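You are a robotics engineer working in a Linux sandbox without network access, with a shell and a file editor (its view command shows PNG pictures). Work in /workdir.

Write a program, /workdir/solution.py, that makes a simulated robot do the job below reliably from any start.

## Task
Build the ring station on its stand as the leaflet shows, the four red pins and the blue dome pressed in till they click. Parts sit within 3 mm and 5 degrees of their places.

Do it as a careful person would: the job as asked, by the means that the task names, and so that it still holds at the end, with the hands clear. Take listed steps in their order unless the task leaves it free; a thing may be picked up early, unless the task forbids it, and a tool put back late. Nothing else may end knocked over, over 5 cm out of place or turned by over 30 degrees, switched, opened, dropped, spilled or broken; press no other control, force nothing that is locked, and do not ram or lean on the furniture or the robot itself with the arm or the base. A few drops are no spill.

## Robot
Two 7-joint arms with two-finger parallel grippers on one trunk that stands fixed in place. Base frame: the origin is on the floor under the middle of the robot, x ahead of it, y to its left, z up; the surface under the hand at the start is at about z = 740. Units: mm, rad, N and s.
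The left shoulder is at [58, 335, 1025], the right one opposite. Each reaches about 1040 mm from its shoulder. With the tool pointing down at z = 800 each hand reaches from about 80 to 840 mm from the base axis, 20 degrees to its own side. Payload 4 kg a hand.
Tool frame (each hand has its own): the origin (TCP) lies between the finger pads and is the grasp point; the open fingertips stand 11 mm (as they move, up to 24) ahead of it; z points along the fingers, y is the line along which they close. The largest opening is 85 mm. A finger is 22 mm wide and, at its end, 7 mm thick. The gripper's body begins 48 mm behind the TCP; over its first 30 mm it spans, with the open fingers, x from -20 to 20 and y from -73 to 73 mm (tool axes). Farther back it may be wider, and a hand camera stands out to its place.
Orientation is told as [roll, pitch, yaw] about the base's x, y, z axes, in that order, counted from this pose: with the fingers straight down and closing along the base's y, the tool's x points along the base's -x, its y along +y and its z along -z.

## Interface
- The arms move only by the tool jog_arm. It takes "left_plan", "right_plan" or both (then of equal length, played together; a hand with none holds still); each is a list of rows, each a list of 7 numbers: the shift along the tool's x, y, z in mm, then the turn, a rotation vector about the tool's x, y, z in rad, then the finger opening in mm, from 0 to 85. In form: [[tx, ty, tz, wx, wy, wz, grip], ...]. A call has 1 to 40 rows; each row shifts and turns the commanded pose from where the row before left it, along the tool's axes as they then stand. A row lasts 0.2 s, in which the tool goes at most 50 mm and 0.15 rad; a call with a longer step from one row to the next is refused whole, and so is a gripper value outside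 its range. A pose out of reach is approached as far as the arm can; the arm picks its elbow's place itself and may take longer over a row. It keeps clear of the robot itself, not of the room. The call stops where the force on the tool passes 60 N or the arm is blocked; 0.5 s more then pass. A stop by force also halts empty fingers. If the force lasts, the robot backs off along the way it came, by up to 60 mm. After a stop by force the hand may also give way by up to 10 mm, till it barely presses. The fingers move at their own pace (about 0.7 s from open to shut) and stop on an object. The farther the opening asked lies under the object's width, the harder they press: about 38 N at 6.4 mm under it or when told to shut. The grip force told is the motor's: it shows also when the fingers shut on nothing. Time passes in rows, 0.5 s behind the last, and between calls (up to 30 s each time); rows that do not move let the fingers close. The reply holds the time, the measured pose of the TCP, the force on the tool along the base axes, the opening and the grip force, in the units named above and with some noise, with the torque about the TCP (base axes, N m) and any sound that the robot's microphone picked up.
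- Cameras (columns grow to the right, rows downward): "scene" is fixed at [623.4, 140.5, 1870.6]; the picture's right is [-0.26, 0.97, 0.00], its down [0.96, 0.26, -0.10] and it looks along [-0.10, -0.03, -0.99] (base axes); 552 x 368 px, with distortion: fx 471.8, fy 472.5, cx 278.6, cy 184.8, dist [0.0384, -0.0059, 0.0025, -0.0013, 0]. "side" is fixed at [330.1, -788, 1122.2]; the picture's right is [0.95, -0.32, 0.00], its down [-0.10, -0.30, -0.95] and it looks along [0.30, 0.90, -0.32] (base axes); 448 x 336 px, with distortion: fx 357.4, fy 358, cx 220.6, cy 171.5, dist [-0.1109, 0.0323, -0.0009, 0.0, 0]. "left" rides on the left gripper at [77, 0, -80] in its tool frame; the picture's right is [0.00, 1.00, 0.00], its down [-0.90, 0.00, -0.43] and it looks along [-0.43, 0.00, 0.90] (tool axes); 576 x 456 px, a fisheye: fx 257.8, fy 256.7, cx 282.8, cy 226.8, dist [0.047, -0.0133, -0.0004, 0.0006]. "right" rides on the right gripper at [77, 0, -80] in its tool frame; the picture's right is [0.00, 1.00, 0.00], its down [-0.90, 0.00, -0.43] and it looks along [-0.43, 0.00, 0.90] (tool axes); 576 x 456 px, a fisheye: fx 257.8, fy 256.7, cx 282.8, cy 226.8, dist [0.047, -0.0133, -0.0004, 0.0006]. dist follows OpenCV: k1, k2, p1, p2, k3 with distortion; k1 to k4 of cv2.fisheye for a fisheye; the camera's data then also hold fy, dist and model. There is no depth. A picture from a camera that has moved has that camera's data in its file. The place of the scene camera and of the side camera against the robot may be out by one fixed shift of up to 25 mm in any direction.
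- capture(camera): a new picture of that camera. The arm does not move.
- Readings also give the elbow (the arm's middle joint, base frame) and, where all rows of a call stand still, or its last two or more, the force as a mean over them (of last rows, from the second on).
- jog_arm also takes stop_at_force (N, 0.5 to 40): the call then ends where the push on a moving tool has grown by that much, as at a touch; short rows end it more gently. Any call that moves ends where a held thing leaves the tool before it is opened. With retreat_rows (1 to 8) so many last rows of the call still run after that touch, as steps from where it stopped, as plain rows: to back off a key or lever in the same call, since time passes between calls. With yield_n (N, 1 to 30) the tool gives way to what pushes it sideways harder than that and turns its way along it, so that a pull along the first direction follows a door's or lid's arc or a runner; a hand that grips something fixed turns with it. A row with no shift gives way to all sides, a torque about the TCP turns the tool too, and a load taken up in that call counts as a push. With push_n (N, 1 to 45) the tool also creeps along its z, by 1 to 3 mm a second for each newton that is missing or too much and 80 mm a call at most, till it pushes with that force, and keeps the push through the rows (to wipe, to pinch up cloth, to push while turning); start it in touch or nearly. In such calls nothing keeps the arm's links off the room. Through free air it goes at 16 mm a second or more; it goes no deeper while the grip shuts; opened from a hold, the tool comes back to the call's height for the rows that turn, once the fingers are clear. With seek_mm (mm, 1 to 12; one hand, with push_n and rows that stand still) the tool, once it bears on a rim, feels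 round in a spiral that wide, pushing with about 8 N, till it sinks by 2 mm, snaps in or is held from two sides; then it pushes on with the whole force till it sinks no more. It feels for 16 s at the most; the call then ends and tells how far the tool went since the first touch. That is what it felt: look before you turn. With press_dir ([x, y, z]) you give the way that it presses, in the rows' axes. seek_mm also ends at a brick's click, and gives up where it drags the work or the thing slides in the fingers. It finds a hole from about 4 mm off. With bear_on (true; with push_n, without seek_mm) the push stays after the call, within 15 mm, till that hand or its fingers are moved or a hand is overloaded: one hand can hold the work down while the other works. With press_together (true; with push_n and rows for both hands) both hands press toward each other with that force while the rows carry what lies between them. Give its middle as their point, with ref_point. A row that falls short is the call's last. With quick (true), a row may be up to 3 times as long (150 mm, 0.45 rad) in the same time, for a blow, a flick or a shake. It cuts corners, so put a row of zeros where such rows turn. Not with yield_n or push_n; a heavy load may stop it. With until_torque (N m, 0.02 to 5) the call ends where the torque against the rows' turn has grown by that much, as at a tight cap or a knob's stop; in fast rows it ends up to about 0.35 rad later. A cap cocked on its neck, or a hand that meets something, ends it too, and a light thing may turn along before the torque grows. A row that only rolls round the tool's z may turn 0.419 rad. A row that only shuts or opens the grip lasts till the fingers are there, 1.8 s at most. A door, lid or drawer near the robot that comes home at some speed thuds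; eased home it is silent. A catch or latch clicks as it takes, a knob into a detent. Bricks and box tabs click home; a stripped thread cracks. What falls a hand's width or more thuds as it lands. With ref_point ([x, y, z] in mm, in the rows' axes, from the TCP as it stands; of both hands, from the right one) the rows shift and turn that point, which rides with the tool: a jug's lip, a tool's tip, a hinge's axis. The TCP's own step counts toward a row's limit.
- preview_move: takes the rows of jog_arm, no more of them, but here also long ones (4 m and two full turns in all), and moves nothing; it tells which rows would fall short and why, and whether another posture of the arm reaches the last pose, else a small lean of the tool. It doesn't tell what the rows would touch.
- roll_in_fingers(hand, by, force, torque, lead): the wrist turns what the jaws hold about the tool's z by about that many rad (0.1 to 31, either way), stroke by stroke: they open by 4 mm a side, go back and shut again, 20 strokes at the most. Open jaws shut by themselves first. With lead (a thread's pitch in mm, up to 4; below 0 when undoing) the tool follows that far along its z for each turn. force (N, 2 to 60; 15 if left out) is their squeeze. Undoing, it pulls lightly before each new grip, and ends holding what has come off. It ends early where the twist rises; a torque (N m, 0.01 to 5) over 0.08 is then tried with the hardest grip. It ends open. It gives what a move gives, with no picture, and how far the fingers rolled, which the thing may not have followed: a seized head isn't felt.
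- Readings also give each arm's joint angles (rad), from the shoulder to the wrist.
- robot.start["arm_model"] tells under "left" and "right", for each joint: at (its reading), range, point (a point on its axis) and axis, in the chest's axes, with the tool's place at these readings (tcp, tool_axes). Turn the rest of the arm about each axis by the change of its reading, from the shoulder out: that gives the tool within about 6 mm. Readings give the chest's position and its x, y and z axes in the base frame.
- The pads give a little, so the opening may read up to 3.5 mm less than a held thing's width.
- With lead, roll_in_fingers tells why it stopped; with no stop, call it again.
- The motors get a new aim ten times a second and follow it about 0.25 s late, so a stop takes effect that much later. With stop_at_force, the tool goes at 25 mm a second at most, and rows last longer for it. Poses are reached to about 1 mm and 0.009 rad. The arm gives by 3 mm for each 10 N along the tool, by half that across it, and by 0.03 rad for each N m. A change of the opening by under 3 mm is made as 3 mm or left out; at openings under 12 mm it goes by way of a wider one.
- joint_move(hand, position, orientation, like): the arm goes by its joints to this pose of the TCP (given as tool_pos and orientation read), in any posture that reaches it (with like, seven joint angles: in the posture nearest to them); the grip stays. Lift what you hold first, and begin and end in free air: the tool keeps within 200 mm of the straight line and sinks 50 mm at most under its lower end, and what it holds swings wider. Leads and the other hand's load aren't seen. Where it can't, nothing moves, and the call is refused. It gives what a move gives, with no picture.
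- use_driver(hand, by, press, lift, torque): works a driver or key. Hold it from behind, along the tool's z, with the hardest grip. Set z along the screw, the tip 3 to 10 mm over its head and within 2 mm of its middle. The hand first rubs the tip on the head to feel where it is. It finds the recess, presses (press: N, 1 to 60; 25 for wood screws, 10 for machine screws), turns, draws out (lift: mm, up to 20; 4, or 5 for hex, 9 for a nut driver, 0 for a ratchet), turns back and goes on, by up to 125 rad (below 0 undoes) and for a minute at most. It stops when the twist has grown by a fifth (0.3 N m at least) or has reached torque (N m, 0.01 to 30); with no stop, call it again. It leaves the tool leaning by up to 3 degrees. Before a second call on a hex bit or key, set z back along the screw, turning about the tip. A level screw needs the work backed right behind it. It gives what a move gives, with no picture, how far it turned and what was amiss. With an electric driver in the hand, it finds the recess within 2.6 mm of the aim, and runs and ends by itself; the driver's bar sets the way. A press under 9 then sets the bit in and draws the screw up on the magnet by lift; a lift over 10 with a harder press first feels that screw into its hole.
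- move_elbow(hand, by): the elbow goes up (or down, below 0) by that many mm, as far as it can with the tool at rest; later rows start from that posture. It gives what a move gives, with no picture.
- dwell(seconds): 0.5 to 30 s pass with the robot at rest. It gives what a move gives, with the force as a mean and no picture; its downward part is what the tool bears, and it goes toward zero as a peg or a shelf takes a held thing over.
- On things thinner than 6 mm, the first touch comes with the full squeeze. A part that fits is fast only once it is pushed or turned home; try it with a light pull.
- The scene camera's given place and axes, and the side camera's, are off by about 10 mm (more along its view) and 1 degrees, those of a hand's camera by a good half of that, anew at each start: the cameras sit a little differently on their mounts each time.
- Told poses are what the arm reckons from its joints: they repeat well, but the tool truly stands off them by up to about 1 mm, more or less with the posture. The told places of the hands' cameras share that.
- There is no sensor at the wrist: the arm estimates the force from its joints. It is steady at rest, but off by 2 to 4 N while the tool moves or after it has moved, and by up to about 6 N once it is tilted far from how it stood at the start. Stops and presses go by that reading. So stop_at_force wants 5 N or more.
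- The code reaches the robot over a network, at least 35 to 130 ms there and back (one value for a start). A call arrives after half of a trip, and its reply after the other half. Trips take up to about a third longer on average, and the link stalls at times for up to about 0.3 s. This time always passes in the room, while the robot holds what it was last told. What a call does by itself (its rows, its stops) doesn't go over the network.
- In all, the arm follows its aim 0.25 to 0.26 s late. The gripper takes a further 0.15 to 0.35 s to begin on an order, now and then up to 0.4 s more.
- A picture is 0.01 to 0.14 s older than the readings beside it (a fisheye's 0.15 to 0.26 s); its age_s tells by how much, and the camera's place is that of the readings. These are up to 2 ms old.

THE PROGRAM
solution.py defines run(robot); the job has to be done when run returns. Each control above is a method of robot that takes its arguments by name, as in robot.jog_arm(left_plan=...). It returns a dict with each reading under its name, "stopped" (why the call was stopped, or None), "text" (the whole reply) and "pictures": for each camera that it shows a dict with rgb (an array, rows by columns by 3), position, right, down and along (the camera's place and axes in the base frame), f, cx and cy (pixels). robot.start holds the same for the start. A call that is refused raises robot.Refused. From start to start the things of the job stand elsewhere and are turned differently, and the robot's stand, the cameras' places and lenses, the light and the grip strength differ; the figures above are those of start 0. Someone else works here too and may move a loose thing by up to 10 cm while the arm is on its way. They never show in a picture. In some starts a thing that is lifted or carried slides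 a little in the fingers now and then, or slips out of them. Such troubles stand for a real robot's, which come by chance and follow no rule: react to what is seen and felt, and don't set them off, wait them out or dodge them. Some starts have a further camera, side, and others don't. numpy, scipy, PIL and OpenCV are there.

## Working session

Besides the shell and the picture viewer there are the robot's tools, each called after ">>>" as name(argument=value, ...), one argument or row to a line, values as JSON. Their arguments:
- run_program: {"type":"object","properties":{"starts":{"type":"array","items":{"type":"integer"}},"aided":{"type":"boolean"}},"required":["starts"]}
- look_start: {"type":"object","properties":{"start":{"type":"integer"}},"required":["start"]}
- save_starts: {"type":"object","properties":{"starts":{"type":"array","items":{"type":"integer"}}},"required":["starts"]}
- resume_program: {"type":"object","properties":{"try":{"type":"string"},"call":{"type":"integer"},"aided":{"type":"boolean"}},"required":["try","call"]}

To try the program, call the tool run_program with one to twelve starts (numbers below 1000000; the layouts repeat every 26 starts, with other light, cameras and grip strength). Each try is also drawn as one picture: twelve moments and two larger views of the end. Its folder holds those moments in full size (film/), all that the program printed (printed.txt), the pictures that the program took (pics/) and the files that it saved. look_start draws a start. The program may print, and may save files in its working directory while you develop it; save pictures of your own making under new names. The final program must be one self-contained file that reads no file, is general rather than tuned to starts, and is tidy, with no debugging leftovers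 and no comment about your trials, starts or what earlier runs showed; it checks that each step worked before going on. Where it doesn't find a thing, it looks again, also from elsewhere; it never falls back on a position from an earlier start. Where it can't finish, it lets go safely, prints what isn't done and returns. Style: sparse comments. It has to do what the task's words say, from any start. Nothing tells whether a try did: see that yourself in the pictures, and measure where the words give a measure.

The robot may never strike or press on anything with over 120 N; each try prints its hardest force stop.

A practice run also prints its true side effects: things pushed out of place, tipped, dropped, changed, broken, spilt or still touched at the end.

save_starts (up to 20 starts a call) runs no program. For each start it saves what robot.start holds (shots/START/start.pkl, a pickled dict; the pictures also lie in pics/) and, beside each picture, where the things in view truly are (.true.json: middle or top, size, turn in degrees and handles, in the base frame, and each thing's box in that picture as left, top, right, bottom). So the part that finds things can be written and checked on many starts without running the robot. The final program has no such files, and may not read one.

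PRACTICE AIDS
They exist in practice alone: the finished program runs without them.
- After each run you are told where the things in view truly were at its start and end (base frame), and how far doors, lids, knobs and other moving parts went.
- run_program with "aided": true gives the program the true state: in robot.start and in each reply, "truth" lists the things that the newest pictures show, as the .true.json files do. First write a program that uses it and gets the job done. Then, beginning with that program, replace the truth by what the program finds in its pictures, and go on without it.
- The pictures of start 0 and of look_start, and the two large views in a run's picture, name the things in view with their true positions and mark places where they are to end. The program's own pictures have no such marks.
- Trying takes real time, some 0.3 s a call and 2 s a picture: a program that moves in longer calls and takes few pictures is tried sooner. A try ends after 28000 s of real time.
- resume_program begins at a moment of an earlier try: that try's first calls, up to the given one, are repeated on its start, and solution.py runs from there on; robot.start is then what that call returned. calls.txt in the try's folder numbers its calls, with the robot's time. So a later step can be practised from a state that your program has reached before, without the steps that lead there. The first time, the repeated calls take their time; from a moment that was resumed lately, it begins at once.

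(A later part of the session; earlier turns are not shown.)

```bash
cd /workdir && cat src/d_view.py src/e_kit.py src/f_kind.py
```

```text
# ---------------------------------------------------------------- pictures

class View:
    """A hand camera's picture, with the camera's pose."""

    def __init__(self, picture, mount=np.eye(4)):
        axes = np.column_stack([picture[name] for name in ("right", "down", "along")])
        self.told = pose(picture["position"], Rotation.from_matrix(axes).as_matrix())
        self.pose = self.told @ mount
        self.focal = np.array([picture["f"], picture["fy"]])
        self.centre = np.array([picture["cx"], picture["cy"]])
        self.lens = np.r_[np.array(picture["dist"])[::-1], 1]
        self.rgb = cv2.GaussianBlur(picture["rgb"].astype(np.float32), (0, 0), 0.7)
        self.balance = np.zeros(3)
        self.size = np.array(self.rgb.shape[1::-1])
        self.depth = np.full(self.size[::-1] // 2 + 1, 1e4, np.float32)
        self.fresh = np.ones(self.size[::-1], np.float32)
        light = cv2.GaussianBlur(self.rgb.mean(2), (0, 0), 5)[..., None] + 25
        mixed = self.rgb @ np.float32([[0.3, 0.7, 0.4], [0.5, -0.7, 0.4], [0.2, 0, -0.8]])
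        self.slopes = [cv2.Sobel(mixed, -1, *way, scale=0.125) / light for way in ((1, 0), (0, 1))]

    def project(self, points):
        p = carry(inv(self.pose), points)
        radius = np.hypot(p[..., 0], p[..., 1]) + 1e-9
        angle = np.arctan2(radius, p[..., 2])
        bent = angle * np.polyval(self.lens, np.minimum(angle, 1.5) ** 2)
        return p[..., :2] * (bent / radius)[..., None] * self.focal + self.centre

    def rays(self, pixels):
        p = (np.asarray(pixels, float) - self.centre) / self.focal
        angle = bent = np.linalg.norm(p, axis=-1, keepdims=True) + 1e-9
        for _ in range(6):
            angle = bent / np.polyval(self.lens, angle ** 2)
        return np.concatenate([p / bent * np.sin(angle), np.cos(angle)], -1) @ self.pose[:3, :3].T

    def framed(self, pixels):
        inside = ((pixels > 3) & (pixels < self.size - 4)).all(-1)
        return inside & (np.linalg.norm(pixels - self.centre, axis=-1) < 0.485 * self.size[0])

    def depths(self, points, spread=3):
        """Coarse depth picture of surface points."""
        pixels = self.project(points)
        keep = ((pixels > 0) & (pixels < self.size)).all(1)
        column, row = (pixels[keep] // 2).astype(int).T
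        depth = np.full_like(self.depth, 1e4)
        np.minimum.at(depth, (row, column), np.linalg.norm(points[keep] - self.pose[:3, 3], axis=1))
        return cv2.erode(depth, np.ones((spread, spread), np.uint8))

    def cover(self, points, spread=3):
        self.depth = np.minimum(self.depth, self.depths(points, spread))

    def sees(self, points, depth=None):
        pixels = self.project(points)
        cell = (np.clip(pixels, 0, self.size - 1) // 2).astype(int)
        nearest = (self.depth if depth is None else depth)[cell[..., 1], cell[..., 0]]
        return self.framed(pixels) & (np.linalg.norm(points - self.pose[:3, 3], axis=-1) < nearest + 9)

    def tints(self, points):
        """Blueness, lack of green and brightness at the points or pixels, all as logarithms."""
        pixels = self.project(points) if points.shape[-1] == 3 else points
        red, green, blue = np.log(sample(self.rgb, pixels) + 8).T
        return np.stack([blue - red, (red + blue) / 2 - green, green], -1) - self.balance

    def edges(self, shape, T, reach):
        """For each visible edge sample: the picture's edges across it, and how the pose moves it."""
        places, ways, outline = shape.seen_from(carry(inv(T), self.pose[:3, 3]))
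        places, ways = carry(T, places), ways @ T[:3, :3].T
        keep = self.sees(places, np.minimum(self.depth, self.depths(carry(T, shape.skin)) + 6))
        keep &= np.abs((unit(places - self.pose[:3, 3]) * ways).sum(1)) < 0.95
        if keep.sum() < 3:
            return None
        places, ways, pixels = places[keep], ways[keep], self.project(places[keep])
        moves = np.stack([self.project(places + 0.1 * axis) - pixels for axis in np.eye(3)], -1) * 10
        along = unit(np.einsum("nij,nj->ni", moves, ways))
        across = along[:, ::-1] * [1, -1]
        push = np.einsum("ni,nij->nj", across, moves)
        steps = np.arange(-reach, reach + 1.0)
        line = pixels[:, None] + steps[:, None] * across[:, None]
        du, dv = (sample(slope, line) for slope in self.slopes)
        strong, astray = (np.linalg.norm(du * way[:, None, :1] + dv * way[:, None, 1:], axis=2)
                          for way in (across, along))
        before, middle, after = strong[:, :-2], strong[:, 1:-1], strong[:, 2:]
        peak = (middle > before) & (middle >= after) & (middle > 1.5 * astray[:, 1:-1])
        found = steps[1:-1] + np.clip((before - after) / (2 * (before + after - 2 * middle) - 1e-9), -0.5, 0.5)
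        worth = peak * edge_worth(middle) * sample(self.fresh, line[:, 1:-1])
        best = np.argsort(-worth, axis=1)[:, :4]
        return (np.c_[push, np.cross(places - T[:3, 3], push)], np.take_along_axis(found, best, 1),
                np.take_along_axis(worth, best, 1), outline[keep], carry(inv(T), places))

    def explain(self, shape, T):
        """Sets aside the edges that this known thing accounts for."""
        found = self.edges(shape, T, 2)
        for pixel in self.project(carry(T, found[4])) if found else []:
            cv2.circle(self.fresh, tuple(np.round(pixel * 8).astype(int).tolist()), 14, 0, -1, shift=3)

    def strange_edges(self, paint):
        """Edges of that paint that nothing explains: their rays, their headings if level, their worth."""
        du, dv = self.slopes
        uu, uv, vv = (du * du).sum(2), (du * dv).sum(2), (dv * dv).sum(2)
        strength = np.sqrt((uu + vv) / 2 + np.hypot((uu - vv) / 2, uv))
        rows, columns = np.nonzero(strength * self.fresh > 0.012)
        pixels, strong = np.c_[columns, rows].astype(float), strength[rows, columns]
        across = polar(1, np.arctan2(2 * uv, uu - vv)[rows, columns] / 2)[:, :2]
        ridge = strong >= np.maximum(sample(strength, pixels + across), sample(strength, pixels - across))
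        keep = ridge & self.framed(pixels) & (self.depth[rows // 2, columns // 2] > 160)
        pixels, across, rays = pixels[keep], across[keep], self.rays(pixels[keep])
        painted = np.max([paints(self.tints(pixels + way * across))[:, paint] for way in (-2.5, 2.5)], 0)
        return (rays, level_heading(rays, self.rays(pixels + across[:, ::-1] * [1, -1]) - rays),
                edge_worth(strong[keep]) * painted)


def level_heading(rays, ways):
    """Heading of the level line that looks like a line along `ways`."""
    return heading((ways * rays[..., 2:] - rays * ways[..., 2:]).T)


def edge_worth(strength):
    return strength ** 2 / (strength ** 2 + 0.035 ** 2)


def sample(image, pixels):
    if image.ndim == 3:
        return np.stack([sample(image[..., i], pixels) for i in range(3)], -1)
    return map_coordinates(image, [pixels[..., 1], pixels[..., 0]], order=1, mode="nearest")


def ramp(value, low, high):
    return np.clip((value - low) / (high - low), 0, 1)


def paints(tints):
    """How grey or white, how red and how blue; the tints count from the plate's."""
    blueness, no_green = tints[..., 0], tints[..., 1]
    return np.stack([ramp(blueness, -0.58, -0.42) * ramp(blueness, 0.5, 0.3) * ramp(abs(no_green), 0.17, 0.09),
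                     ramp(no_green, 0.04, 0.16) * ramp(blueness, -0.3, -0.6),
                     ramp(blueness, 0.2, 0.5) * ramp(blueness / 2 + no_green, 0.1, 0.28)], -1)


class Fit:
    """Pose of a shape from its edges in some views, near a guess with the given spread."""

    def __init__(self, views, shape, guess, spread, reaches=(6, 4), start=None):
        self.pose, self.score, self.count = guess if start is None else start, 0.0, 0
        prior = np.diag(np.asarray(spread, float) ** -2) if np.ndim(spread) == 1 else spread
        self.firmness = prior
        for reach in reaches:
            found = [edges for edges in (view.edges(shape, self.pose, reach) for view in views) if edges]
            if not found:
                self.score = 0.0
                return
            J, where, worth, outline, _ = (np.concatenate(part) for part in zip(*found))
            away, step = offset(guess, self.pose), np.zeros(6)
            for width in np.geomspace(reach / 2.5, 0.7, 14):
                miss = where - (J @ step)[:, None]
                vote = worth * np.exp(-0.5 * (miss / width) ** 2)
                weight = 0.4 * vote / (vote.sum(1, keepdims=True) + 0.3) / max(width, 1) ** 2
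                self.firmness = J.T @ (J * weight.sum(1, keepdims=True)) + prior
                step += np.linalg.solve(self.firmness, J.T @ (weight * miss).sum(1) - prior @ (away + step))
            self.pose = nudged(self.pose, step)
            hits = (worth * np.exp(-0.5 * (miss / 0.9) ** 2)).max(1)
            self.score, self.count = float(np.average(hits, weights=1 + outline)), len(hits)


# ---------------------------------------------------------------- the kit
# Heights are in the stand's frame, whose origin is the middle of the plate's top.

BRICK, RING, SOCKET = 12.8, 80.0, np.radians(34)
BOARD, TABLE, SEAT, POST_TIP, STUD_TIP = -12.8, -21.8, 19.2, 46.2, 65.6
PIN_SHAFT, PIN_HEAD, DRUM_HIGH, DOME_HIGH = 33.0, 12.8, 25.6, 22.6
BOARD_MIDDLE, BOARD_HALF = np.array([5.0, 0.0]), np.array([150.0, 420.0])
TABLE_SPAN = np.array([[-425.0, -600.0], [380.0, 600.0]])
QUARTERS = np.arange(4) * TURN / 4


def stand_shape():
    shape = Shape().prism(rectangle(192, 192), BOARD, 0)
    for angle in (np.arange(8) + 0.5) * TURN / 8:
        shape.lathe([(7.8, 0), (7.8, SEAT), (2.4, SEAT), (2.4, POST_TIP - 2), (1.6, POST_TIP), (0, POST_TIP)],
                    polar(RING, angle), 24)
    for at in polar(RING, QUARTERS + SOCKET):
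        shape.lathe([(7.9, 0), (7.9, SEAT), (0, SEAT)], at, 24).hole(at + SEAT * Z, 2.5)
    shape.lathe([(11.9, 0), (11.9, SEAT), (0, SEAT)]).prism(rectangle(7.8, 7.8), SEAT, 57.3)
    return shape.lathe([(2.4, 57.3), (2.4, STUD_TIP - 1), (1.5, STUD_TIP), (0, STUD_TIP)], facets=24)


def beam_shape(pin_hole):
    half = np.radians(44.8)
    outline = np.vstack([circle(88, 60, -half, half), circle(72, 54, half, -half)])
    shape = Shape().prism(outline - [RING, 0], 0, BRICK)
    for at in polar(RING, [-TURN / 16, TURN / 16, pin_hole]) - RING * X:
        shape.hole(at + BRICK * Z, 2.75).hole(at, 2.75, -1)
    return shape


def cross_shape():
    arm = np.array([[12, -12, 0], [12, -8, 0], [68, -8, 0], [68, 8, 0], [12, 8, 0]])
    shape = Shape().prism(np.vstack([arm @ rot(a * Z).T for a in QUARTERS])[:, :2], 0, BRICK)
    for turn in (rot(a * Z) for a in QUARTERS):
        shape.edge(spaced([4.2, -4, BRICK], [4.2, 4, BRICK], 1) @ turn.T, turn @ Y, Z, Z, True)
    return shape


def drum_shape():
    shape = Shape(1.5).lathe([(0, 0), (20, 0), (20, DRUM_HIGH), (0, DRUM_HIGH)], facets=48)
    for height in (9.4, 16.2):
        shape.ring(height * Z, 20, (1, 0), (1, 0))
    return shape.hole(DRUM_HIGH * Z, 5.7).hole(0 * Z, 5.7, -1)


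def dome_shape():
    cap = circle(1, 11, 0, TURN / 4) * [15.8, 11.4] + [0, DOME_HIGH - 11.4]
    return Shape(1.5).lathe([(0, 0), (15.8, 0), *cap], facets=48)


def pin_shape():
    return Shape(1.2).lathe([(0, -PIN_SHAFT), (1.2, -PIN_SHAFT), (2.5, 2.6 - PIN_SHAFT), (2.5, 0),
                             (6.9, 0), (6.9, PIN_HEAD), (0, PIN_HEAD)])


def scenery():
    """Surface points of the pin block and the leaflet, and of the board's top."""
    rim = box_points(np.array([[*(BOARD_MIDDLE - BOARD_HALF), BOARD, *(BOARD_MIDDLE + BOARD_HALF), BOARD]]), 2)
    block = Shape(2).prism(rectangle(92, 92) + [75, -335], BOARD, 23).skin
    leaflet = Shape(3).prism(rectangle(345, 424) + [172, 0], -2, 0).skin
    return np.vstack([block, carry(pose([158, 0, -18], rot(-0.955 * Y)), leaflet)]), rim


# ---------------------------------------------------------------- the gripper

CAMERA = pose([77, 0, -80], np.column_stack([Y, unit([-0.902, 0, -0.4316]), unit([-0.4316, 0, 0.902])]))


def fingertip(opening):
    return np.sqrt(57 ** 2 - (opening / 2 - 6.3) ** 2) - 33


def finger_boxes(opening):
    tip, side = fingertip(opening), opening / 2
    one = np.array([[-11, side, tip - 38, 11, side + 7.5, tip],
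                    [-8, side + 7, tip - 38, 8, side + 13, tip - 9],
                    [-14, side + 1, tip - 62, 14, side + 32, tip - 39],
                    [-20, side, -60, 20, side + 16, tip - 42],
                    [-20, 0, -85, 20, max(66, side + 31), -48]])
    return np.vstack([one, one[:, [0, 4, 2, 3, 1, 5]] * [1, -1, 1, 1, -1, 1]])


def hand_boxes(opening):
    return np.vstack([finger_boxes(opening), [[-38, -45, -140, 38, 45, -72], [-48, -48, -330, 88, 48, -138],
                                              [58, -16, -108, 102, 16, -68], [-62, -25, -125, -30, 25, -80]]])


def box_points(boxes, gap):
    points = []
    for box in boxes:
        ticks = [np.linspace(a, b, int((b - a) / gap) + 2) for a, b in zip(box[:3], box[3:])]
        grid = np.stack(np.meshgrid(*ticks), -1).reshape(-1, 3)
        points.append(grid[((grid == box[:3]) | (grid == box[3:])).any(1)])
    return np.vstack(points)


@functools.lru_cache(None)
def hand_points(opening):
    boxes = hand_boxes(opening)
    return np.vstack([box_points(boxes[[0, 1, 5, 6]], 2.5), box_points(boxes, 9)])


def body_points(opening, kind=None, held=None):
    hand = hand_points(int(np.clip(opening, 0, 85)))
    return np.vstack([hand, carry(held, kind.shape.skin[::3])]) if kind else hand


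class Ground:
    """Height map, in 1 mm cells, of the table and what is on it."""
    CORNER, SIZE = np.array([100, -800]), (1100, 1600)

    def __init__(self, heights):
        self.heights = heights

    @classmethod
    def bare(cls, stand):
        grid = np.moveaxis(np.indices(cls.SIZE), 0, -1) + cls.CORNER
        local = (grid - stand[:2, 3]) @ stand[:2, :2]
        on_board = (np.abs(local - BOARD_MIDDLE) < BOARD_HALF).all(-1)
        in_wall = (local > TABLE_SPAN[1] - 20).any(-1)
        return cls(np.float32(stand[2, 3] + np.where(on_board, BOARD, TABLE) + 1000 * in_wall))

    def cells(self, points):
        cells = np.clip(np.round(points[..., :2] - self.CORNER), 0, np.array(self.SIZE) - 1).astype(int)
        return cells[..., 0], cells[..., 1]

    def under(self, points):
        return self.heights[self.cells(points)]

    def plus(self, things, margin):
        """With these things (their surface points) on it, widened by the margin."""
        heights = self.heights.copy()
        disc = cv2.getStructuringElement(cv2.MORPH_ELLIPSE, (2 * margin + 1,) * 2)
        for points in things:
            cells = np.array(self.cells(points))
            low, high = np.maximum(cells.min(1) - margin, 0), cells.max(1) + margin + 1
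            patch = heights[low[0]:high[0], low[1]:high[1]]
            layer = np.zeros_like(patch)
            np.maximum.at(layer, tuple(cells - low[:, None]), points[:, 2])
            np.maximum(patch, cv2.dilate(layer, disc), out=patch)
        return Ground(heights)

    def gap(self, points):
        """How far the points could sink."""
        return float((points[:, 2] - self.under(points)).min())


# ---------------------------------------------------------------- kinds of parts

PLAIN, RED, BLUE = range(3)
# How far off a part's pose may be, by the way it rests.
FLAT, TIPPED, LODGED = (4, 4, 0.8, 0.015, 0.015, 0.15), (4, 4, 3, 0.1, 0.1, 0.15), (2, 2, 1, 0.03, 0.03, 0.03)


class Grasp:
    """The hand's pose on a part. A makeshift grasp only serves to move the part to a better spot."""

    def __init__(self, shape, tips, cost, makeshift=False):
        x, y, z = carry(inv(tips), shape.skin).T
        pinched = y[(abs(x) < 12) & (z < 1)]
        self.width, self.cost, self.makeshift = np.ptp(pinched), cost, makeshift
        self.pose = tips @ pose([0, pinched.min() + self.width / 2, -fingertip(min(self.width, 85))])


def leaning(point, across, pitch, bias=10):
    """Fingertips that close along `across` and lean by `pitch`, with their lowest corner by `point`."""
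    axes = rot(pitch * across) @ np.column_stack([np.cross(Z, across), across, -Z])
    return pose(point + 11 * abs(np.sin(pitch)) * Z - bias * pitch * np.cos(pitch) * np.cross(across, Z), axes)


def leanings(*pitches):
    """Each pitch to both sides, with the camera on either side."""
    return list(itertools.product(sorted({*pitches, *(-pitch for pitch in pitches)}), (1, -1)))


def all_round(shape, pinches):
    """Makeshift grasps from all sides, for parts that have fallen; a pinch is a middle, an axis and a width."""
    grasps = []
    for (middle, across, width), flip, angle, depth in itertools.product(
            pinches, (1, -1), np.arange(20) * TURN / 20, (5, 0)):
        along = rot(angle * across) @ (X if across[2] else Z)
        tips = pose(middle + depth * along, np.column_stack([flip * np.cross(across, along), flip * across, along]))
        grasp = Grasp(shape, tips, 1 - depth / 5, True)
        if grasp.width < width + 3.5:
            grasps.append(grasp)
    return sorted(grasps, key=lambda grasp: grasp.cost)


class Kind:
    """A sort of part: its looks, how it may be taken and where it goes."""

    def __init__(self, name, shape, paint, order, places, entry, grasps, pinches, lying=np.eye(4), proud=0.0):
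        self.name, self.shape, self.paint, self.order, self.places = name, shape, paint, order, places
        self.grasps = sorted((grasp for grasp in grasps if grasp.width < 60), key=lambda grasp: grasp.cost)
        self.rescues = all_round(shape, pinches)
        self.turns = [spin(TURN * i / order * Z) for i in range(order)]
        self.entry, self.proud, self.clicks = entry, proud, paint != PLAIN
        self.count, self.leeway = len(places), 2.5 if lying[2, 2] < 0.5 else 4.5
        self.lying = raised(lying, -carry(lying, shape.skin)[:, 2].min())
        self.reach, self.middle = np.linalg.norm(shape.skin, axis=1).max(), shape.skin.mean(0)
        self.flip = pose(2 * self.middle[2] * Z, rot(np.pi * X))
        upright = self.lying[2, 2] > 0.9
        self.yaws = [0.0] if upright and order > 4 else np.arange(0, TURN / (order if upright else 1), TURN / 48)

    def tilt(self, T):
        """By what angle a part in this pose is off the way it should lie."""
        return abs(np.arccos(np.clip(T[2, 2], -1, 1)) - np.arccos(self.lying[2, 2]))

    def attitudes(self):
        """All orientations, finely spaced, but for those that look the same."""
        step = 0.22 if self.order <= 4 else 0.26
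        for tip in np.linspace(0, np.pi / 2, 8) if self.paint == PLAIN else np.linspace(0, np.pi, 13):
            twists = np.arange(0, TURN / self.order, step / max(np.sin(tip), 1e-3)) if self.order <= 4 else [0]
            for twist, yaw in itertools.product(twists, np.arange(0, TURN, 0.13 if self.reach > 50 else 0.2)):
                yield rot(yaw * Z) @ rot(tip * X) @ rot(twist * Z)


def beam_kind(name, pin_hole, first, height):
    shape = beam_shape(pin_hole)
    grasps = [Grasp(shape, leaning(polar(RING, angle, 2) - RING * X, flip * polar(1, angle), pitch),
                    3 * abs(angle) + 4 * pitch ** 2)
              for angle in (0, -0.14, 0.14, -0.6, 0.6) for pitch, flip in leanings(0, 0.3, 0.55, 0.75)]
    pinches = [(polar(RING, angle, BRICK / 2) - RING * X, across, width) for angle in np.arange(-3, 4) * 0.21
               for across, width in ((polar(1, angle), 16), (Z, BRICK))]
    places = [pose(polar(RING, angle, height), rot(angle * Z)) for angle in QUARTERS + first]
    kind = Kind(name, shape, PLAIN, 1, places, POST_TIP - height, grasps, pinches)
    kind.pin_hole = pin_hole
    return kind


def pin_kind():
    shape, lying = pin_shape(), spin(-TURN / 4 * Y)
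    head = np.array([-PIN_HEAD / 2, 0, -5.2])
    grasps = [Grasp(shape, inv(lying) @ leaning(head, flip * Y, pitch, 14), pitch ** 2)
              for pitch, flip in leanings(0, 0.35, 0.6, 0.78, 0.95)]
    holds = [(0, head + along * X, 1.5, (0, 0.35, 0.6)) for along in (21, 32)]
    for skew, cost in ((0, 1.5), (0.25, 2), (-0.25, 2), (0.7, 3), (-0.7, 3), (1.1, 2), (-1.1, 2)):
        holds += [(TURN / 4 + skew, head + polar(aside, skew + TURN / 4) + 12 * X * (abs(skew) < 0.5),
                   cost + abs(aside) / 7, pitches) for aside, pitches in ((0, (0, 0.3, 0.55)), (-6, (0,)), (6, (0,)))]
    grasps += [Grasp(shape, inv(lying) @ leaning(point, flip * polar(1, TURN / 4 + skew), pitch, 14),
                     cost + pitch ** 2, True)
               for skew, point, cost, pitches in holds for pitch, flip in leanings(*pitches)]
    pinches = [(PIN_HEAD / 2 * Z, Y, 14), (-15 * Z, Y, 5), (-26 * Z, Y, 5)]
    sockets = [pose(at) for at in polar(RING, QUARTERS + SOCKET, SEAT + 2 * BRICK)]
    return Kind("red pin", shape, RED, 24, sockets, PIN_SHAFT, grasps, pinches, lying, 14)


def cross_kind():
    shape = cross_shape()
    grasps = [Grasp(shape, leaning(np.array([along, 0, 2]), flip * Y, pitch), 4 * pitch ** 2 + along / 30 + (flip < 0))
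              for along in (30, 50) for pitch, flip in leanings(0, 0.3, 0.5)]
    pinches = [(np.array([along, 0, BRICK / 2]), across, 16) for along in (35, 58) for across in (Y, Z)]
    return Kind("spoke cross", shape, PLAIN, 4, [pose(SEAT * Z)], STUD_TIP - SEAT, grasps, pinches)


def round_kind(name, shape, paint, height, entry, held_at):
    grasps = [Grasp(shape, leaning(held_at * Z, Y, pitch), 4 * pitch ** 2)
              for pitch, flip in leanings(0, 0.25, 0.45, 0.65, 0.85) if flip > 0]
    size = np.ptp(shape.skin, axis=0)
    pinches = [((held_at + 6) * Z, Y, size[1]), (size[2] / 2 * Z + 8 * X * (paint == PLAIN), Z, size[2])]
    kind = Kind(name, shape, paint, 16, [pose(height * Z)], entry, grasps, pinches)
    kind.turns += [turn @ kind.flip for turn in kind.turns if paint == PLAIN]
    return kind


def make_kinds():
    """In the order of the leaflet's steps."""
    return [beam_kind("grey beam", SOCKET - TURN / 8, TURN / 8, SEAT),
            beam_kind("white beam", SOCKET, 0, SEAT + BRICK),
            pin_kind(),
            cross_kind(),
            round_kind("drum", drum_shape(), PLAIN, SEAT + BRICK, STUD_TIP - SEAT - BRICK, 5),
            round_kind("blue dome", dome_shape(), BLUE, SEAT + BRICK + DRUM_HIGH, 8, 2)]


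class Part:
    def __init__(self, kind, T, spread=TIPPED):
        self.kind, self.pose, self.spread = kind, T, spread
        self.fast = not kind.clicks

    @property
    def middle(self):
        return carry(self.pose, self.kind.middle)

    @property
    def skin(self):
        return carry(self.pose, self.kind.shape.skin)
```

```bash
cd /workdir && cat src/g_cell.py src/i_plan.py
```

```text
# ---------------------------------------------------------------- the work cell

CALIBRATION_POSES = [(-2.1, 0.1), (-0.8, 0.4), (0.5, -0.35), (1.8, 0), (1, 0.2), (0, -0.2), (-1.3, 0)]
PARKED = np.array([320, 390, 940])
SURVEY_POINTS = [(70, 210), (130, 410), (-70, 420), (-250, 330), (-230, 100)]


class Cell:
    """Both arms, the stand, and what is known to lie around."""

    def __init__(self, robot):
        self.robot = robot
        self.arms = [Arm(robot, "left"), Arm(robot, "right")]
        self.shape, self.bench, self.slid = stand_shape(), None, np.eye(4)
        self.scenery, self.board = scenery()
        self.placed, self.loose, self.gone = [], [], []

    @property
    def stand(self):
        """The stand is loose: `bench` is its first pose, `slid` how it has moved since."""
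        return self.bench @ self.slid

    @property
    def fixed(self):
        return np.vstack([carry(self.stand, self.shape.skin), carry(self.bench, self.scenery)])

    def built(self, without=None):
        """Surface points of each part on the stand."""
        return [carry(self.stand, part.skin) for part in self.placed if part is not without]

    def snap(self, arm):
        arm.pause()
        view = View(self.robot.capture(camera=arm.side)["pictures"][arm.side], arm.mount)
        view.tool = view.told @ inv(CAMERA)
        view.balance = arm.balance
        view.cover(carry(view.tool, box_points(finger_boxes(max(arm.opening, 0)), 1.5)))
        if self.bench is not None:
            view.cover(carry(self.bench, self.scenery))
        return view

    def find_stand(self, view):
        """The stand in one view, by its four red sockets."""
        red, green, blue = np.moveaxis(view.rgb, 2, 0)
        mask = (red > 2 * green + 5) & (red > 2 * blue) & (red > 50)
        _, _, stats, middles = cv2.connectedComponentsWithStats(np.uint8(mask))
        rays = view.rays(middles[1:][stats[1:, 4] > 12].reshape(-1, 2))
        rays = rays[rays[:, 2] < -0.3]
        eye, rays = view.pose[:3, 3], rays / -rays[:, 2:]
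        guesses = []
        for a, b in itertools.permutations(rays, 2):
            height = RING * np.sqrt(2) / np.linalg.norm(b - a)
            middle = (a + b) / 2 + np.cross(Z, b - a) / 2
            yaw = wrap(heading(a - middle) - SOCKET, TURN / 4)
            sockets = middle * height + polar(RING, QUARTERS + SOCKET + yaw)
            miss = np.linalg.norm(sockets[:, None] - rays * height, axis=2).min(1)
            if abs(eye[2] - height - 775) < 45 and (miss < 10).sum() >= 3:
                guesses.append((np.minimum(miss, 12).sum(), pose(eye + middle * height - 13 * Z, rot(yaw * Z))))
        guesses.sort(key=lambda guess: guess[0])
        fits = [Fit([view], self.shape, T, [6, 6, 8, 0.02, 0.02, 0.04], (12, 7, 4, 3)) for _, T in guesses[:5]]
        best = max(fits, key=lambda fit: fit.score, default=None)
        return best if best and best.score > 0.45 else None

    def hide_behind(self, view, without=None):
        for skin in self.built(without):
            view.cover(skin)

    def stand_in(self, views):
        """The stand's pose as these views show it."""
        fits = []
        for shift in [0 * X, *polar(4, np.arange(6) * TURN / 6)]:
            if not fits or fits[0].score < 0.55:
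                fits.append(Fit(views, self.shape, self.stand, (3, 3, 0.7, 0.003, 0.003, 0.02), (6, 4, 3),
                                pose(shift) @ self.stand))
        fit = max(fits, key=lambda fit: fit.score)
        moved = offset(self.stand, fit.pose)
        log(' stand', fit.score, fit.count, moved * [1, 1, 1, 100, 100, 100], v=2)  # DEV
        if len(views) == 1: keep(None, views[0], [(self.shape, fit.pose)])  # DEV
        if fit.score < 0.35:
            return self.stand
        self.slid = inv(self.bench) @ nudged(self.stand, moved * [1, 1, 0, 0, 0, 1])
        return fit.pose

    def locate_stand(self):
        views = [View(self.robot.start["pictures"][arm.side]) for arm in self.arms]
        fits = [fit for fit in map(self.find_stand, views) if fit]
        for arm, y in itertools.product(self.arms, (220, 120)):
            if not fits:
                T = hand_pose([560, y * arm.sign, 1000], np.pi)
                arm.swing(T, arm.chain.posture(T))
                fits = [fit for fit in [self.find_stand(self.snap(arm))] if fit]
        if not fits:
            raise Trouble("the stand is not to be seen")
        self.settle_on(max(fits, key=lambda fit: fit.score).pose)

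    def settle_on(self, stand):
        """Takes this as the stand's pose, with the table level under it."""
        self.bench = pose(stand[:3, 3], rot(heading(stand[:3, 0]) * Z))
        self.floor = Ground.bare(self.bench)
        self.chart()

    def chart(self):
        """Works out the heights that a travelling hand has to clear."""
        roof = carry(self.bench, box_points(np.array([[-85, -85, 70, 85, 85, 70]]), 10))
        unknown = [roof + (point - self.bench[:3, 3]) * [1, 1, 0] + (25 if self.near_stand(point) else -30) * Z
                   for point in self.gone]
        self.skyline = self.floor.plus([self.fixed, roof, *self.built(), *unknown, *(part.skin for part in self.loose)], 20)
        self.skyline.heights = np.maximum(self.skyline.heights, self.stand[2, 3] + BOARD + DRUM_HIGH)

    def near_stand(self, point):
        return np.linalg.norm((point - self.stand[:3, 3])[:2]) < 170

    def at_stand(self, part):
        """Does the part lie on the stand or against it?"""
        return (np.abs(carry(inv(self.stand), part.skin)[:, :2]).max(1) < 97).any()

    def aloft(self, body, T, room=12):
        """T, raised till these points of the hand and its load clear everything."""
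        return raised(T, max(0, room - self.skyline.gap(carry(T, body))))

    def travel(self, arm, T, detour=True):
        """Up, across and down to T: in a straight line if the wrist turns little, else by the joints."""
        body = arm.body()
        ends = [self.aloft(body, arm.aim), self.aloft(body, T)]
        near, far = ends
        for _ in range(4):
            near, far = arm.chain.drawn_in(near), arm.chain.drawn_in(far)
            start, goal = arm.chain.solve(near, arm.q[2]), arm.chain.posture(far)
            if goal is None or start is None:
                break
            start[6] = arm.q[6] + wrap(start[6] - arm.q[6])
            straight = np.abs(goal - arm.q)[[2, 4, 6]].max() < 0.6 and arm.q[5] > 0.2
            way = between(near, far, 25) if straight else \
                [arm.chain.forward(start + share * (goal - start))[0] for share in np.linspace(0, 1, 25)]
            lack = 8 - min(self.skyline.gap(carry(P, body)) for P in way + [far])
            if lack > 200:
                break
            if lack > 0:
                near, far = raised(near, lack + 6), raised(far, lack + 6)
                continue
            if straight:
                done = arm.through(ends[0], near, far, ends[1], T)
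            else:
                done = arm.through(ends[0], near) and arm.swing(far, goal) and arm.through(ends[1], T)
            if done:
                return
            log('travel failed', arm.side, straight, arm.q, goal, arm.stopped)  # DEV
            if arm.stopped:
                raise Trouble(f"a move was stopped: {arm.stopped}")
            break
        if not detour:
            raise Trouble("found no way to a pose")
        log('detour', arm.side, T[:3, 3])  # DEV
        hub = hand_pose([430, self.stand[1, 3] / 2 + 230 * arm.sign, 960], np.pi)
        arm.line(self.aloft(body, arm.aim, 40))
        arm.swing(hub, arm.chain.posture(hub))
        self.travel(arm, T, False)

    def make_way(self, arm):
        """Parks the other arm, and goes by the stand's pose as this one measured it."""
        self.park(self.arms[arm is self.arms[0]])
        if arm.stand is not None:
            self.settle_on(arm.stand)

    def park(self, arm):
        spot = PARKED * [1, arm.sign, 1]
        if np.linalg.norm(arm.aim[:3, 3] - spot) > 20:
            turn = np.clip(-arm.sign * arm.q[6], -2.4, 2.4)
            self.travel(arm, hand_pose(spot, heading(arm.chain.shoulder - spot) + turn))

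    def vantage(self, arm, point, distance, turns=(0, 0.8, -0.8, 1.6, -1.6), sway=0.0):
        """The handiest pose from which the camera sees the point from about that far."""
        away = unit((point - arm.chain.shoulder) * [1, 1, 0])
        options = []
        for turn, lean, back in itertools.product(turns, (0, 0.2, 0.4), (0, 30, 60, 100, 160)):
            T = hand_pose((0, 0, 0), heading(-away) + turn, lean * np.cross(away, Z) + sway * away)
            T[:3, 3] = point - carry(T @ CAMERA, distance * Z) - back * away
            T = self.aloft(arm.body(), T)
            slant = np.linalg.norm(unit(carry(T @ CAMERA, 0 * Z) - point)[:2])
            options.append((slant + back / 200 + 0.15 * np.linalg.norm(offset(arm.aim, T)[3:]), T))
        for _, T in sorted(options, key=lambda option: option[0]):
            if arm.chain.slack(T) > 15 and arm.chain.posture(T) is not None:
                return T
        raise Trouble("no place to look from")

    def look(self, arm, point, distance, **options):
        self.travel(arm, self.vantage(arm, np.array(point, float), distance, **options))
        return self.snap(arm)

    def calibrate(self, arm):
        """Finds how the camera truly sits on the hand, from several views of the stand."""
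        seen = []
        for turn, sway in CALIBRATION_POSES:
            view = self.look(arm, self.stand[:3, 3] + 15 * Z, 205, turns=[turn * arm.sign], sway=sway * arm.sign)
            fit = self.find_stand(view)
            if fit:
                seen.append((view, inv(view.pose) @ fit.pose))
            if len(seen) < 4:
                continue

            def misses(x):
                mount, stand = nudged(np.eye(4), x[:6]), nudged(self.stand, x[6:])
                return np.ravel([offset(stand, view.told @ mount @ relative) / [0.3, 0.3, 0.3, 0.002, 0.002, 0.002]
                                 for view, relative in seen])
            answer = least_squares(misses, np.zeros(12), loss="soft_l1", x_scale=[1, 1, 1, 0.01, 0.01, 0.01] * 2)
            if np.sort(np.abs(answer.fun).reshape(-1, 6).max(1))[3] < 2.5:
                arm.mount = nudged(np.eye(4), answer.x[:6])
                arm.stand = nudged(self.stand, answer.x[6:])
                self.settle_on(arm.stand)
                views, plate = [view for view, _ in seen], carry(arm.stand, polar(45, np.arange(40)))
                for view in views:
                    view.pose = view.told @ arm.mount
                arm.balance += np.median(np.vstack([view.tints(plate[view.sees(plate)]) for view in views]), 0)
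                return views
        raise Trouble(f"the {arm.side} camera could not be calibrated")


# ---------------------------------------------------------------- planning

Reach = collections.namedtuple("Reach", "cost arm grasp site turn tool opening")
Site = collections.namedtuple("Site", "pose grounds part place", defaults=[None, None])
STANDOFF = 55.0
# Extra opening, room round obstacles, and the cost of making do with these.
FITS = ((12, 5, 0.0), (8, 2, 1.0), (5, 1, 3.0))


class Planner(Stock):
    """Chooses hand and grasp, and a spot to set a part down where no grasp serves both ends."""

    def __init__(self, robot):
        super().__init__(robot)
        self.snags = collections.Counter()

    def grounds(self, without=None):
        things = [self.fixed, carry(self.bench, self.board), *self.built()]
        things += [part.skin for part in self.loose if part is not without]
        return [self.floor.plus(things, margin) for _, margin, _ in FITS]

    def reach_at(self, arm, kind, grasp, site, turn):
        """How well the hand can hold a part at that site; None if it can't."""
        T, best = site.pose @ turn @ grasp.pose, None
        if np.linalg.norm((T[:3, 3] - PARKED * [1, -arm.sign, 1])[:2]) < 240:
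            return None
        for (play, _, cost), ground in zip(FITS, site.grounds):
            hand = np.vstack([body_points(grasp.width + play), body_points(grasp.width)[::5]])
            lift = max(0.0, 1.2 - ground.gap(carry(T, hand)))
            cost += 0.8 * lift
            if lift > (kind.leeway if site.part else 0.6) or best and best.cost < cost:
                continue
            tool = raised(T, lift)
            if not site.part or all(ground.gap(carry(tool, hand - back * Z)) > 1 for back in (6, 14, 25, 40, STANDOFF)):
                best = Reach(cost, arm, grasp, site, turn, tool, grasp.width + play)
            if best and best.cost < 1:
                break
        if not best:
            return None
        above = self.aloft(body_points(best.opening, kind, inv(grasp.pose)), best.tool)
        q = arm.chain.posture(best.tool)
        others = [above] + ([best.tool @ pose(-STANDOFF * Z)] if site.part else [])
        if q is None or any(arm.chain.posture(P) is None for P in others):
            return None
        strain = max(0, 25 - arm.chain.slack(above)) / 15 + 0.1 * abs(q[6]) + 2 * max(0, 0.55 - q[5])
        snags = sum(max(0, self.snags[choice] - 1) for choice in (arm, grasp, site.part))
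        return best._replace(cost=best.cost + strain + snags + 6 * T[2, 1] ** 2)

    def reach(self, arm, kind, grasp, sites, turns=None):
        """A good way to hold a part so at one of the sites; None if there is none."""
        options, best = [], None
        for site, turn in itertools.product(sites, turns or kind.turns):
            T = site.pose @ turn @ grasp.pose
            if T[2, 2] < -0.52 and abs(T[2, 1]) < 0.55 and arm.chain.slack(T) > 6:
                away = unit((T[:3, 3] - arm.chain.shoulder) * [1, 1, 0])
                options.append((6 * T[2, 1] ** 2 + 0.15 * (1 - T[:3, 0] @ away), site, turn))
        for least, site, turn in sorted(options, key=first):
            if best and best.cost < least + 0.3:
                break
            found = self.reach_at(arm, kind, grasp, site, turn)
            if found and (not best or found.cost < best.cost):
                best = found
        return best

    def vacant(self, kind):
        """The places of this kind that are still empty, as the part stands there when it is let go."""
        grounds = self.grounds()
        taken = [part.pose[:3, 3] for part in self.placed if part.kind is kind]
        return [Site(raised(self.stand @ place, kind.proud), grounds, place=place) for place in kind.places
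                if not any(np.allclose(place[:3, 3], at, atol=1) for at in taken)]

    def count_seated(self, kind):
        """Counts those parts as placed that were found sitting on a place."""
        for part, site in itertools.product(list(self.loose), self.vacant(kind)):
            offs = [offset(site.pose @ turn, part.pose) for turn in kind.turns if part.kind is kind]
            if any(np.hypot(*off[:2]) < 3 and -kind.proud - 3 < off[2] < 4 and np.linalg.norm(off[3:5]) < 0.08
                   and abs(off[5]) < (0.06 if kind.order <= 4 else 0.25) for off in offs):
                log('seated', kind.name)  # DEV
                part.pose = site.place
                self.loose.remove(part)
                self.placed.append(part)

    def spare_sites(self, kind, without=None):
        """Flat, free spots within easy reach, each with the part turned in all ways."""
        grounds, spots = self.grounds(without), []
        disc = np.vstack([polar(r, np.arange(40) * TURN / 40) for r in np.arange(0, kind.reach + 28, 7)])
        for x, y in itertools.product(range(340, 620, 30), range(-330, 331, 30)):
            under = grounds[0].under(disc + [x, y, 0])
            if np.ptp(under) < 0.5 and (disc[:, 0] + x).min() > self.stand[0, 3] + TABLE_SPAN[0, 0] + 30:
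                spots.append(np.array([x, y, under[0]]))
        chosen = []
        for spot in sorted(spots, key=lambda spot: np.linalg.norm((spot[:2] - [460, 0]) * [2, 1])):
            if all(np.linalg.norm(spot - other) > 110 for other in chosen):
                chosen.append(spot)
        return [[Site(pose(spot, rot(yaw * Z)) @ kind.lying, grounds) for yaw in kind.yaws[::4]]
                for spot in chosen[:4]]

    def handover(self, kind, taken, ends, spots):
        """Where to set down a part, held as in `taken`, so that it can go on to one of the ends."""
        for sites in spots:
            downs = list(filter(None, (self.reach(taken.arm, kind, taken.grasp, [site]) for site in sites)))
            for end in ends:
                ups = [(self.reach(end.arm, kind, end.grasp, [down.site._replace(part=True)]), down) for down in downs]
                costs = [(up.cost + down.cost + end.cost + end.grasp.cost, down) for up, down in ups if up]
                if costs:
                    return min(costs, key=first)
        return None

    def reaches(self, kind, sites, grasps):
        """The best few ways to hold a part at one of the sites."""
        found = []
        for grasp, arm in itertools.product(grasps, self.arms):
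            if len(found) < 6 or grasp.cost < found[-1].cost + found[-1].grasp.cost:
                found += filter(None, [self.reach(arm, kind, grasp, sites)])
                found = sorted(found, key=lambda reach: reach.cost + reach.grasp.cost)[:6]
        return found

    def lay(self, arm, kind, grasp, spots, limit=2.0):
        """Where to set a held part down, as nearly the way it should lie as the hand allows."""
        end = self.reach(arm, kind, grasp, sum(spots, []))
        if end:
            return end
        turned = [hand_pose(0 * Z) @ spin(pitch * Y) @ spin(roll * X) @ inv(grasp.pose)
                  for pitch in np.linspace(-1, 1, 11) for roll in (0, -0.25, 0.25, -0.5, 0.5)]
        for T in sorted((T for T in turned if kind.tilt(T) < limit), key=kind.tilt):
            skin = carry(T, kind.shape.skin)
            T = pose(-np.r_[skin[:, :2].mean(0), skin[:, 2].min()]) @ T
            sites = [site._replace(pose=pose(site.pose[:3, 3] - kind.lying[:3, 3], rot(yaw * Z)) @ T)
                     for site, *_ in spots[:2] for yaw in np.arange(12 if kind.order <= 4 else 8) * 2.4]
            end = self.reach(arm, kind, grasp, sites, kind.turns[:1])
            if end:
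                return end._replace(cost=end.cost + 1 + 4 * kind.tilt(T))
        return None

    def rescue(self, site):
        """A plan for a part that no ordinary grasp serves: any hold, then as good a way to lay it down."""
        kind, spots, plans = site.part.kind, self.spare_sites(site.part.kind, site.part), []

        def promise(grasp):
            return 3 * max(0, np.arccos(-grasp.pose[2, 2]) - 1) * (kind.paint != RED)

        picks = filter(None, (self.reach(arm, kind, grasp, [site]) for grasp in kind.rescues for arm in self.arms))
        for pick in sorted(picks, key=lambda pick: pick.cost + pick.grasp.cost + promise(pick.grasp))[:8]:
            end = self.lay(pick.arm, kind, pick.grasp, spots)
            if end:
                above = carry(end.site.pose, kind.shape.skin)[:, 2].max() - carry(end.tool, 20 * Z)[2]
                plans.append((5 + pick.cost + pick.grasp.cost + end.cost + max(0, above) / 25, pick, end))
        return plans

    def plan(self, kind):
        """A pick, and where that part is to go: its place, or a spot to take it anew."""
        strays = [part for part in self.loose if part.spread is LODGED and (self.at_stand(part) or part.kind is kind)]
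        sites = [Site(part.pose, self.grounds(part), part)
                 for part in strays[:1] or [part for part in self.loose if part.kind is kind]]
        if not sites:
            raise Trouble(f"no {kind.name} is to be seen")
        due, kind = kind, sites[0].part.kind
        vacant, plans = self.vacant(kind), []
        exact = [grasp for grasp in kind.grasps if not grasp.makeshift]
        for grasp, arm in itertools.product(exact * (kind is due), self.arms):
            if plans and min(plans, key=first)[0] < grasp.cost + 0.3:
                break
            pick = self.reach(arm, kind, grasp, sites)
            end = pick and self.reach(arm, kind, grasp, vacant)
            if end:
                plans.append((grasp.cost + pick.cost + end.cost, pick, end))
        if not plans or min(plans, key=first)[0] > 6:
            ends = self.reaches(kind, vacant, exact)
            for pick in self.reaches(kind, sites, kind.grasps):
                way = self.handover(kind, pick, ends, self.spare_sites(kind, pick.site.part))
                if way:
                    plans.append((3 + pick.cost + pick.grasp.cost + way[0], pick, way[1]))
                    break
        for site in sites:
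            plans = plans or self.rescue(site)
        if not plans:
            raise Trouble(f"found no way to take the {kind.name}")
        cost, pick, end = min(plans, key=first)
        log('plan', kind.name, pick.arm.side, 'cost', cost, 'g', (kind.grasps + kind.rescues).index(pick.grasp), 'from', pick.tool[:3, 3], pick.tool[:3, 2], pick.opening, 'to', end.tool[:3, 3], end.tool[:3, 2], 'tilt', kind.tilt(end.site.pose @ end.turn))  # DEV
        return pick, end
```

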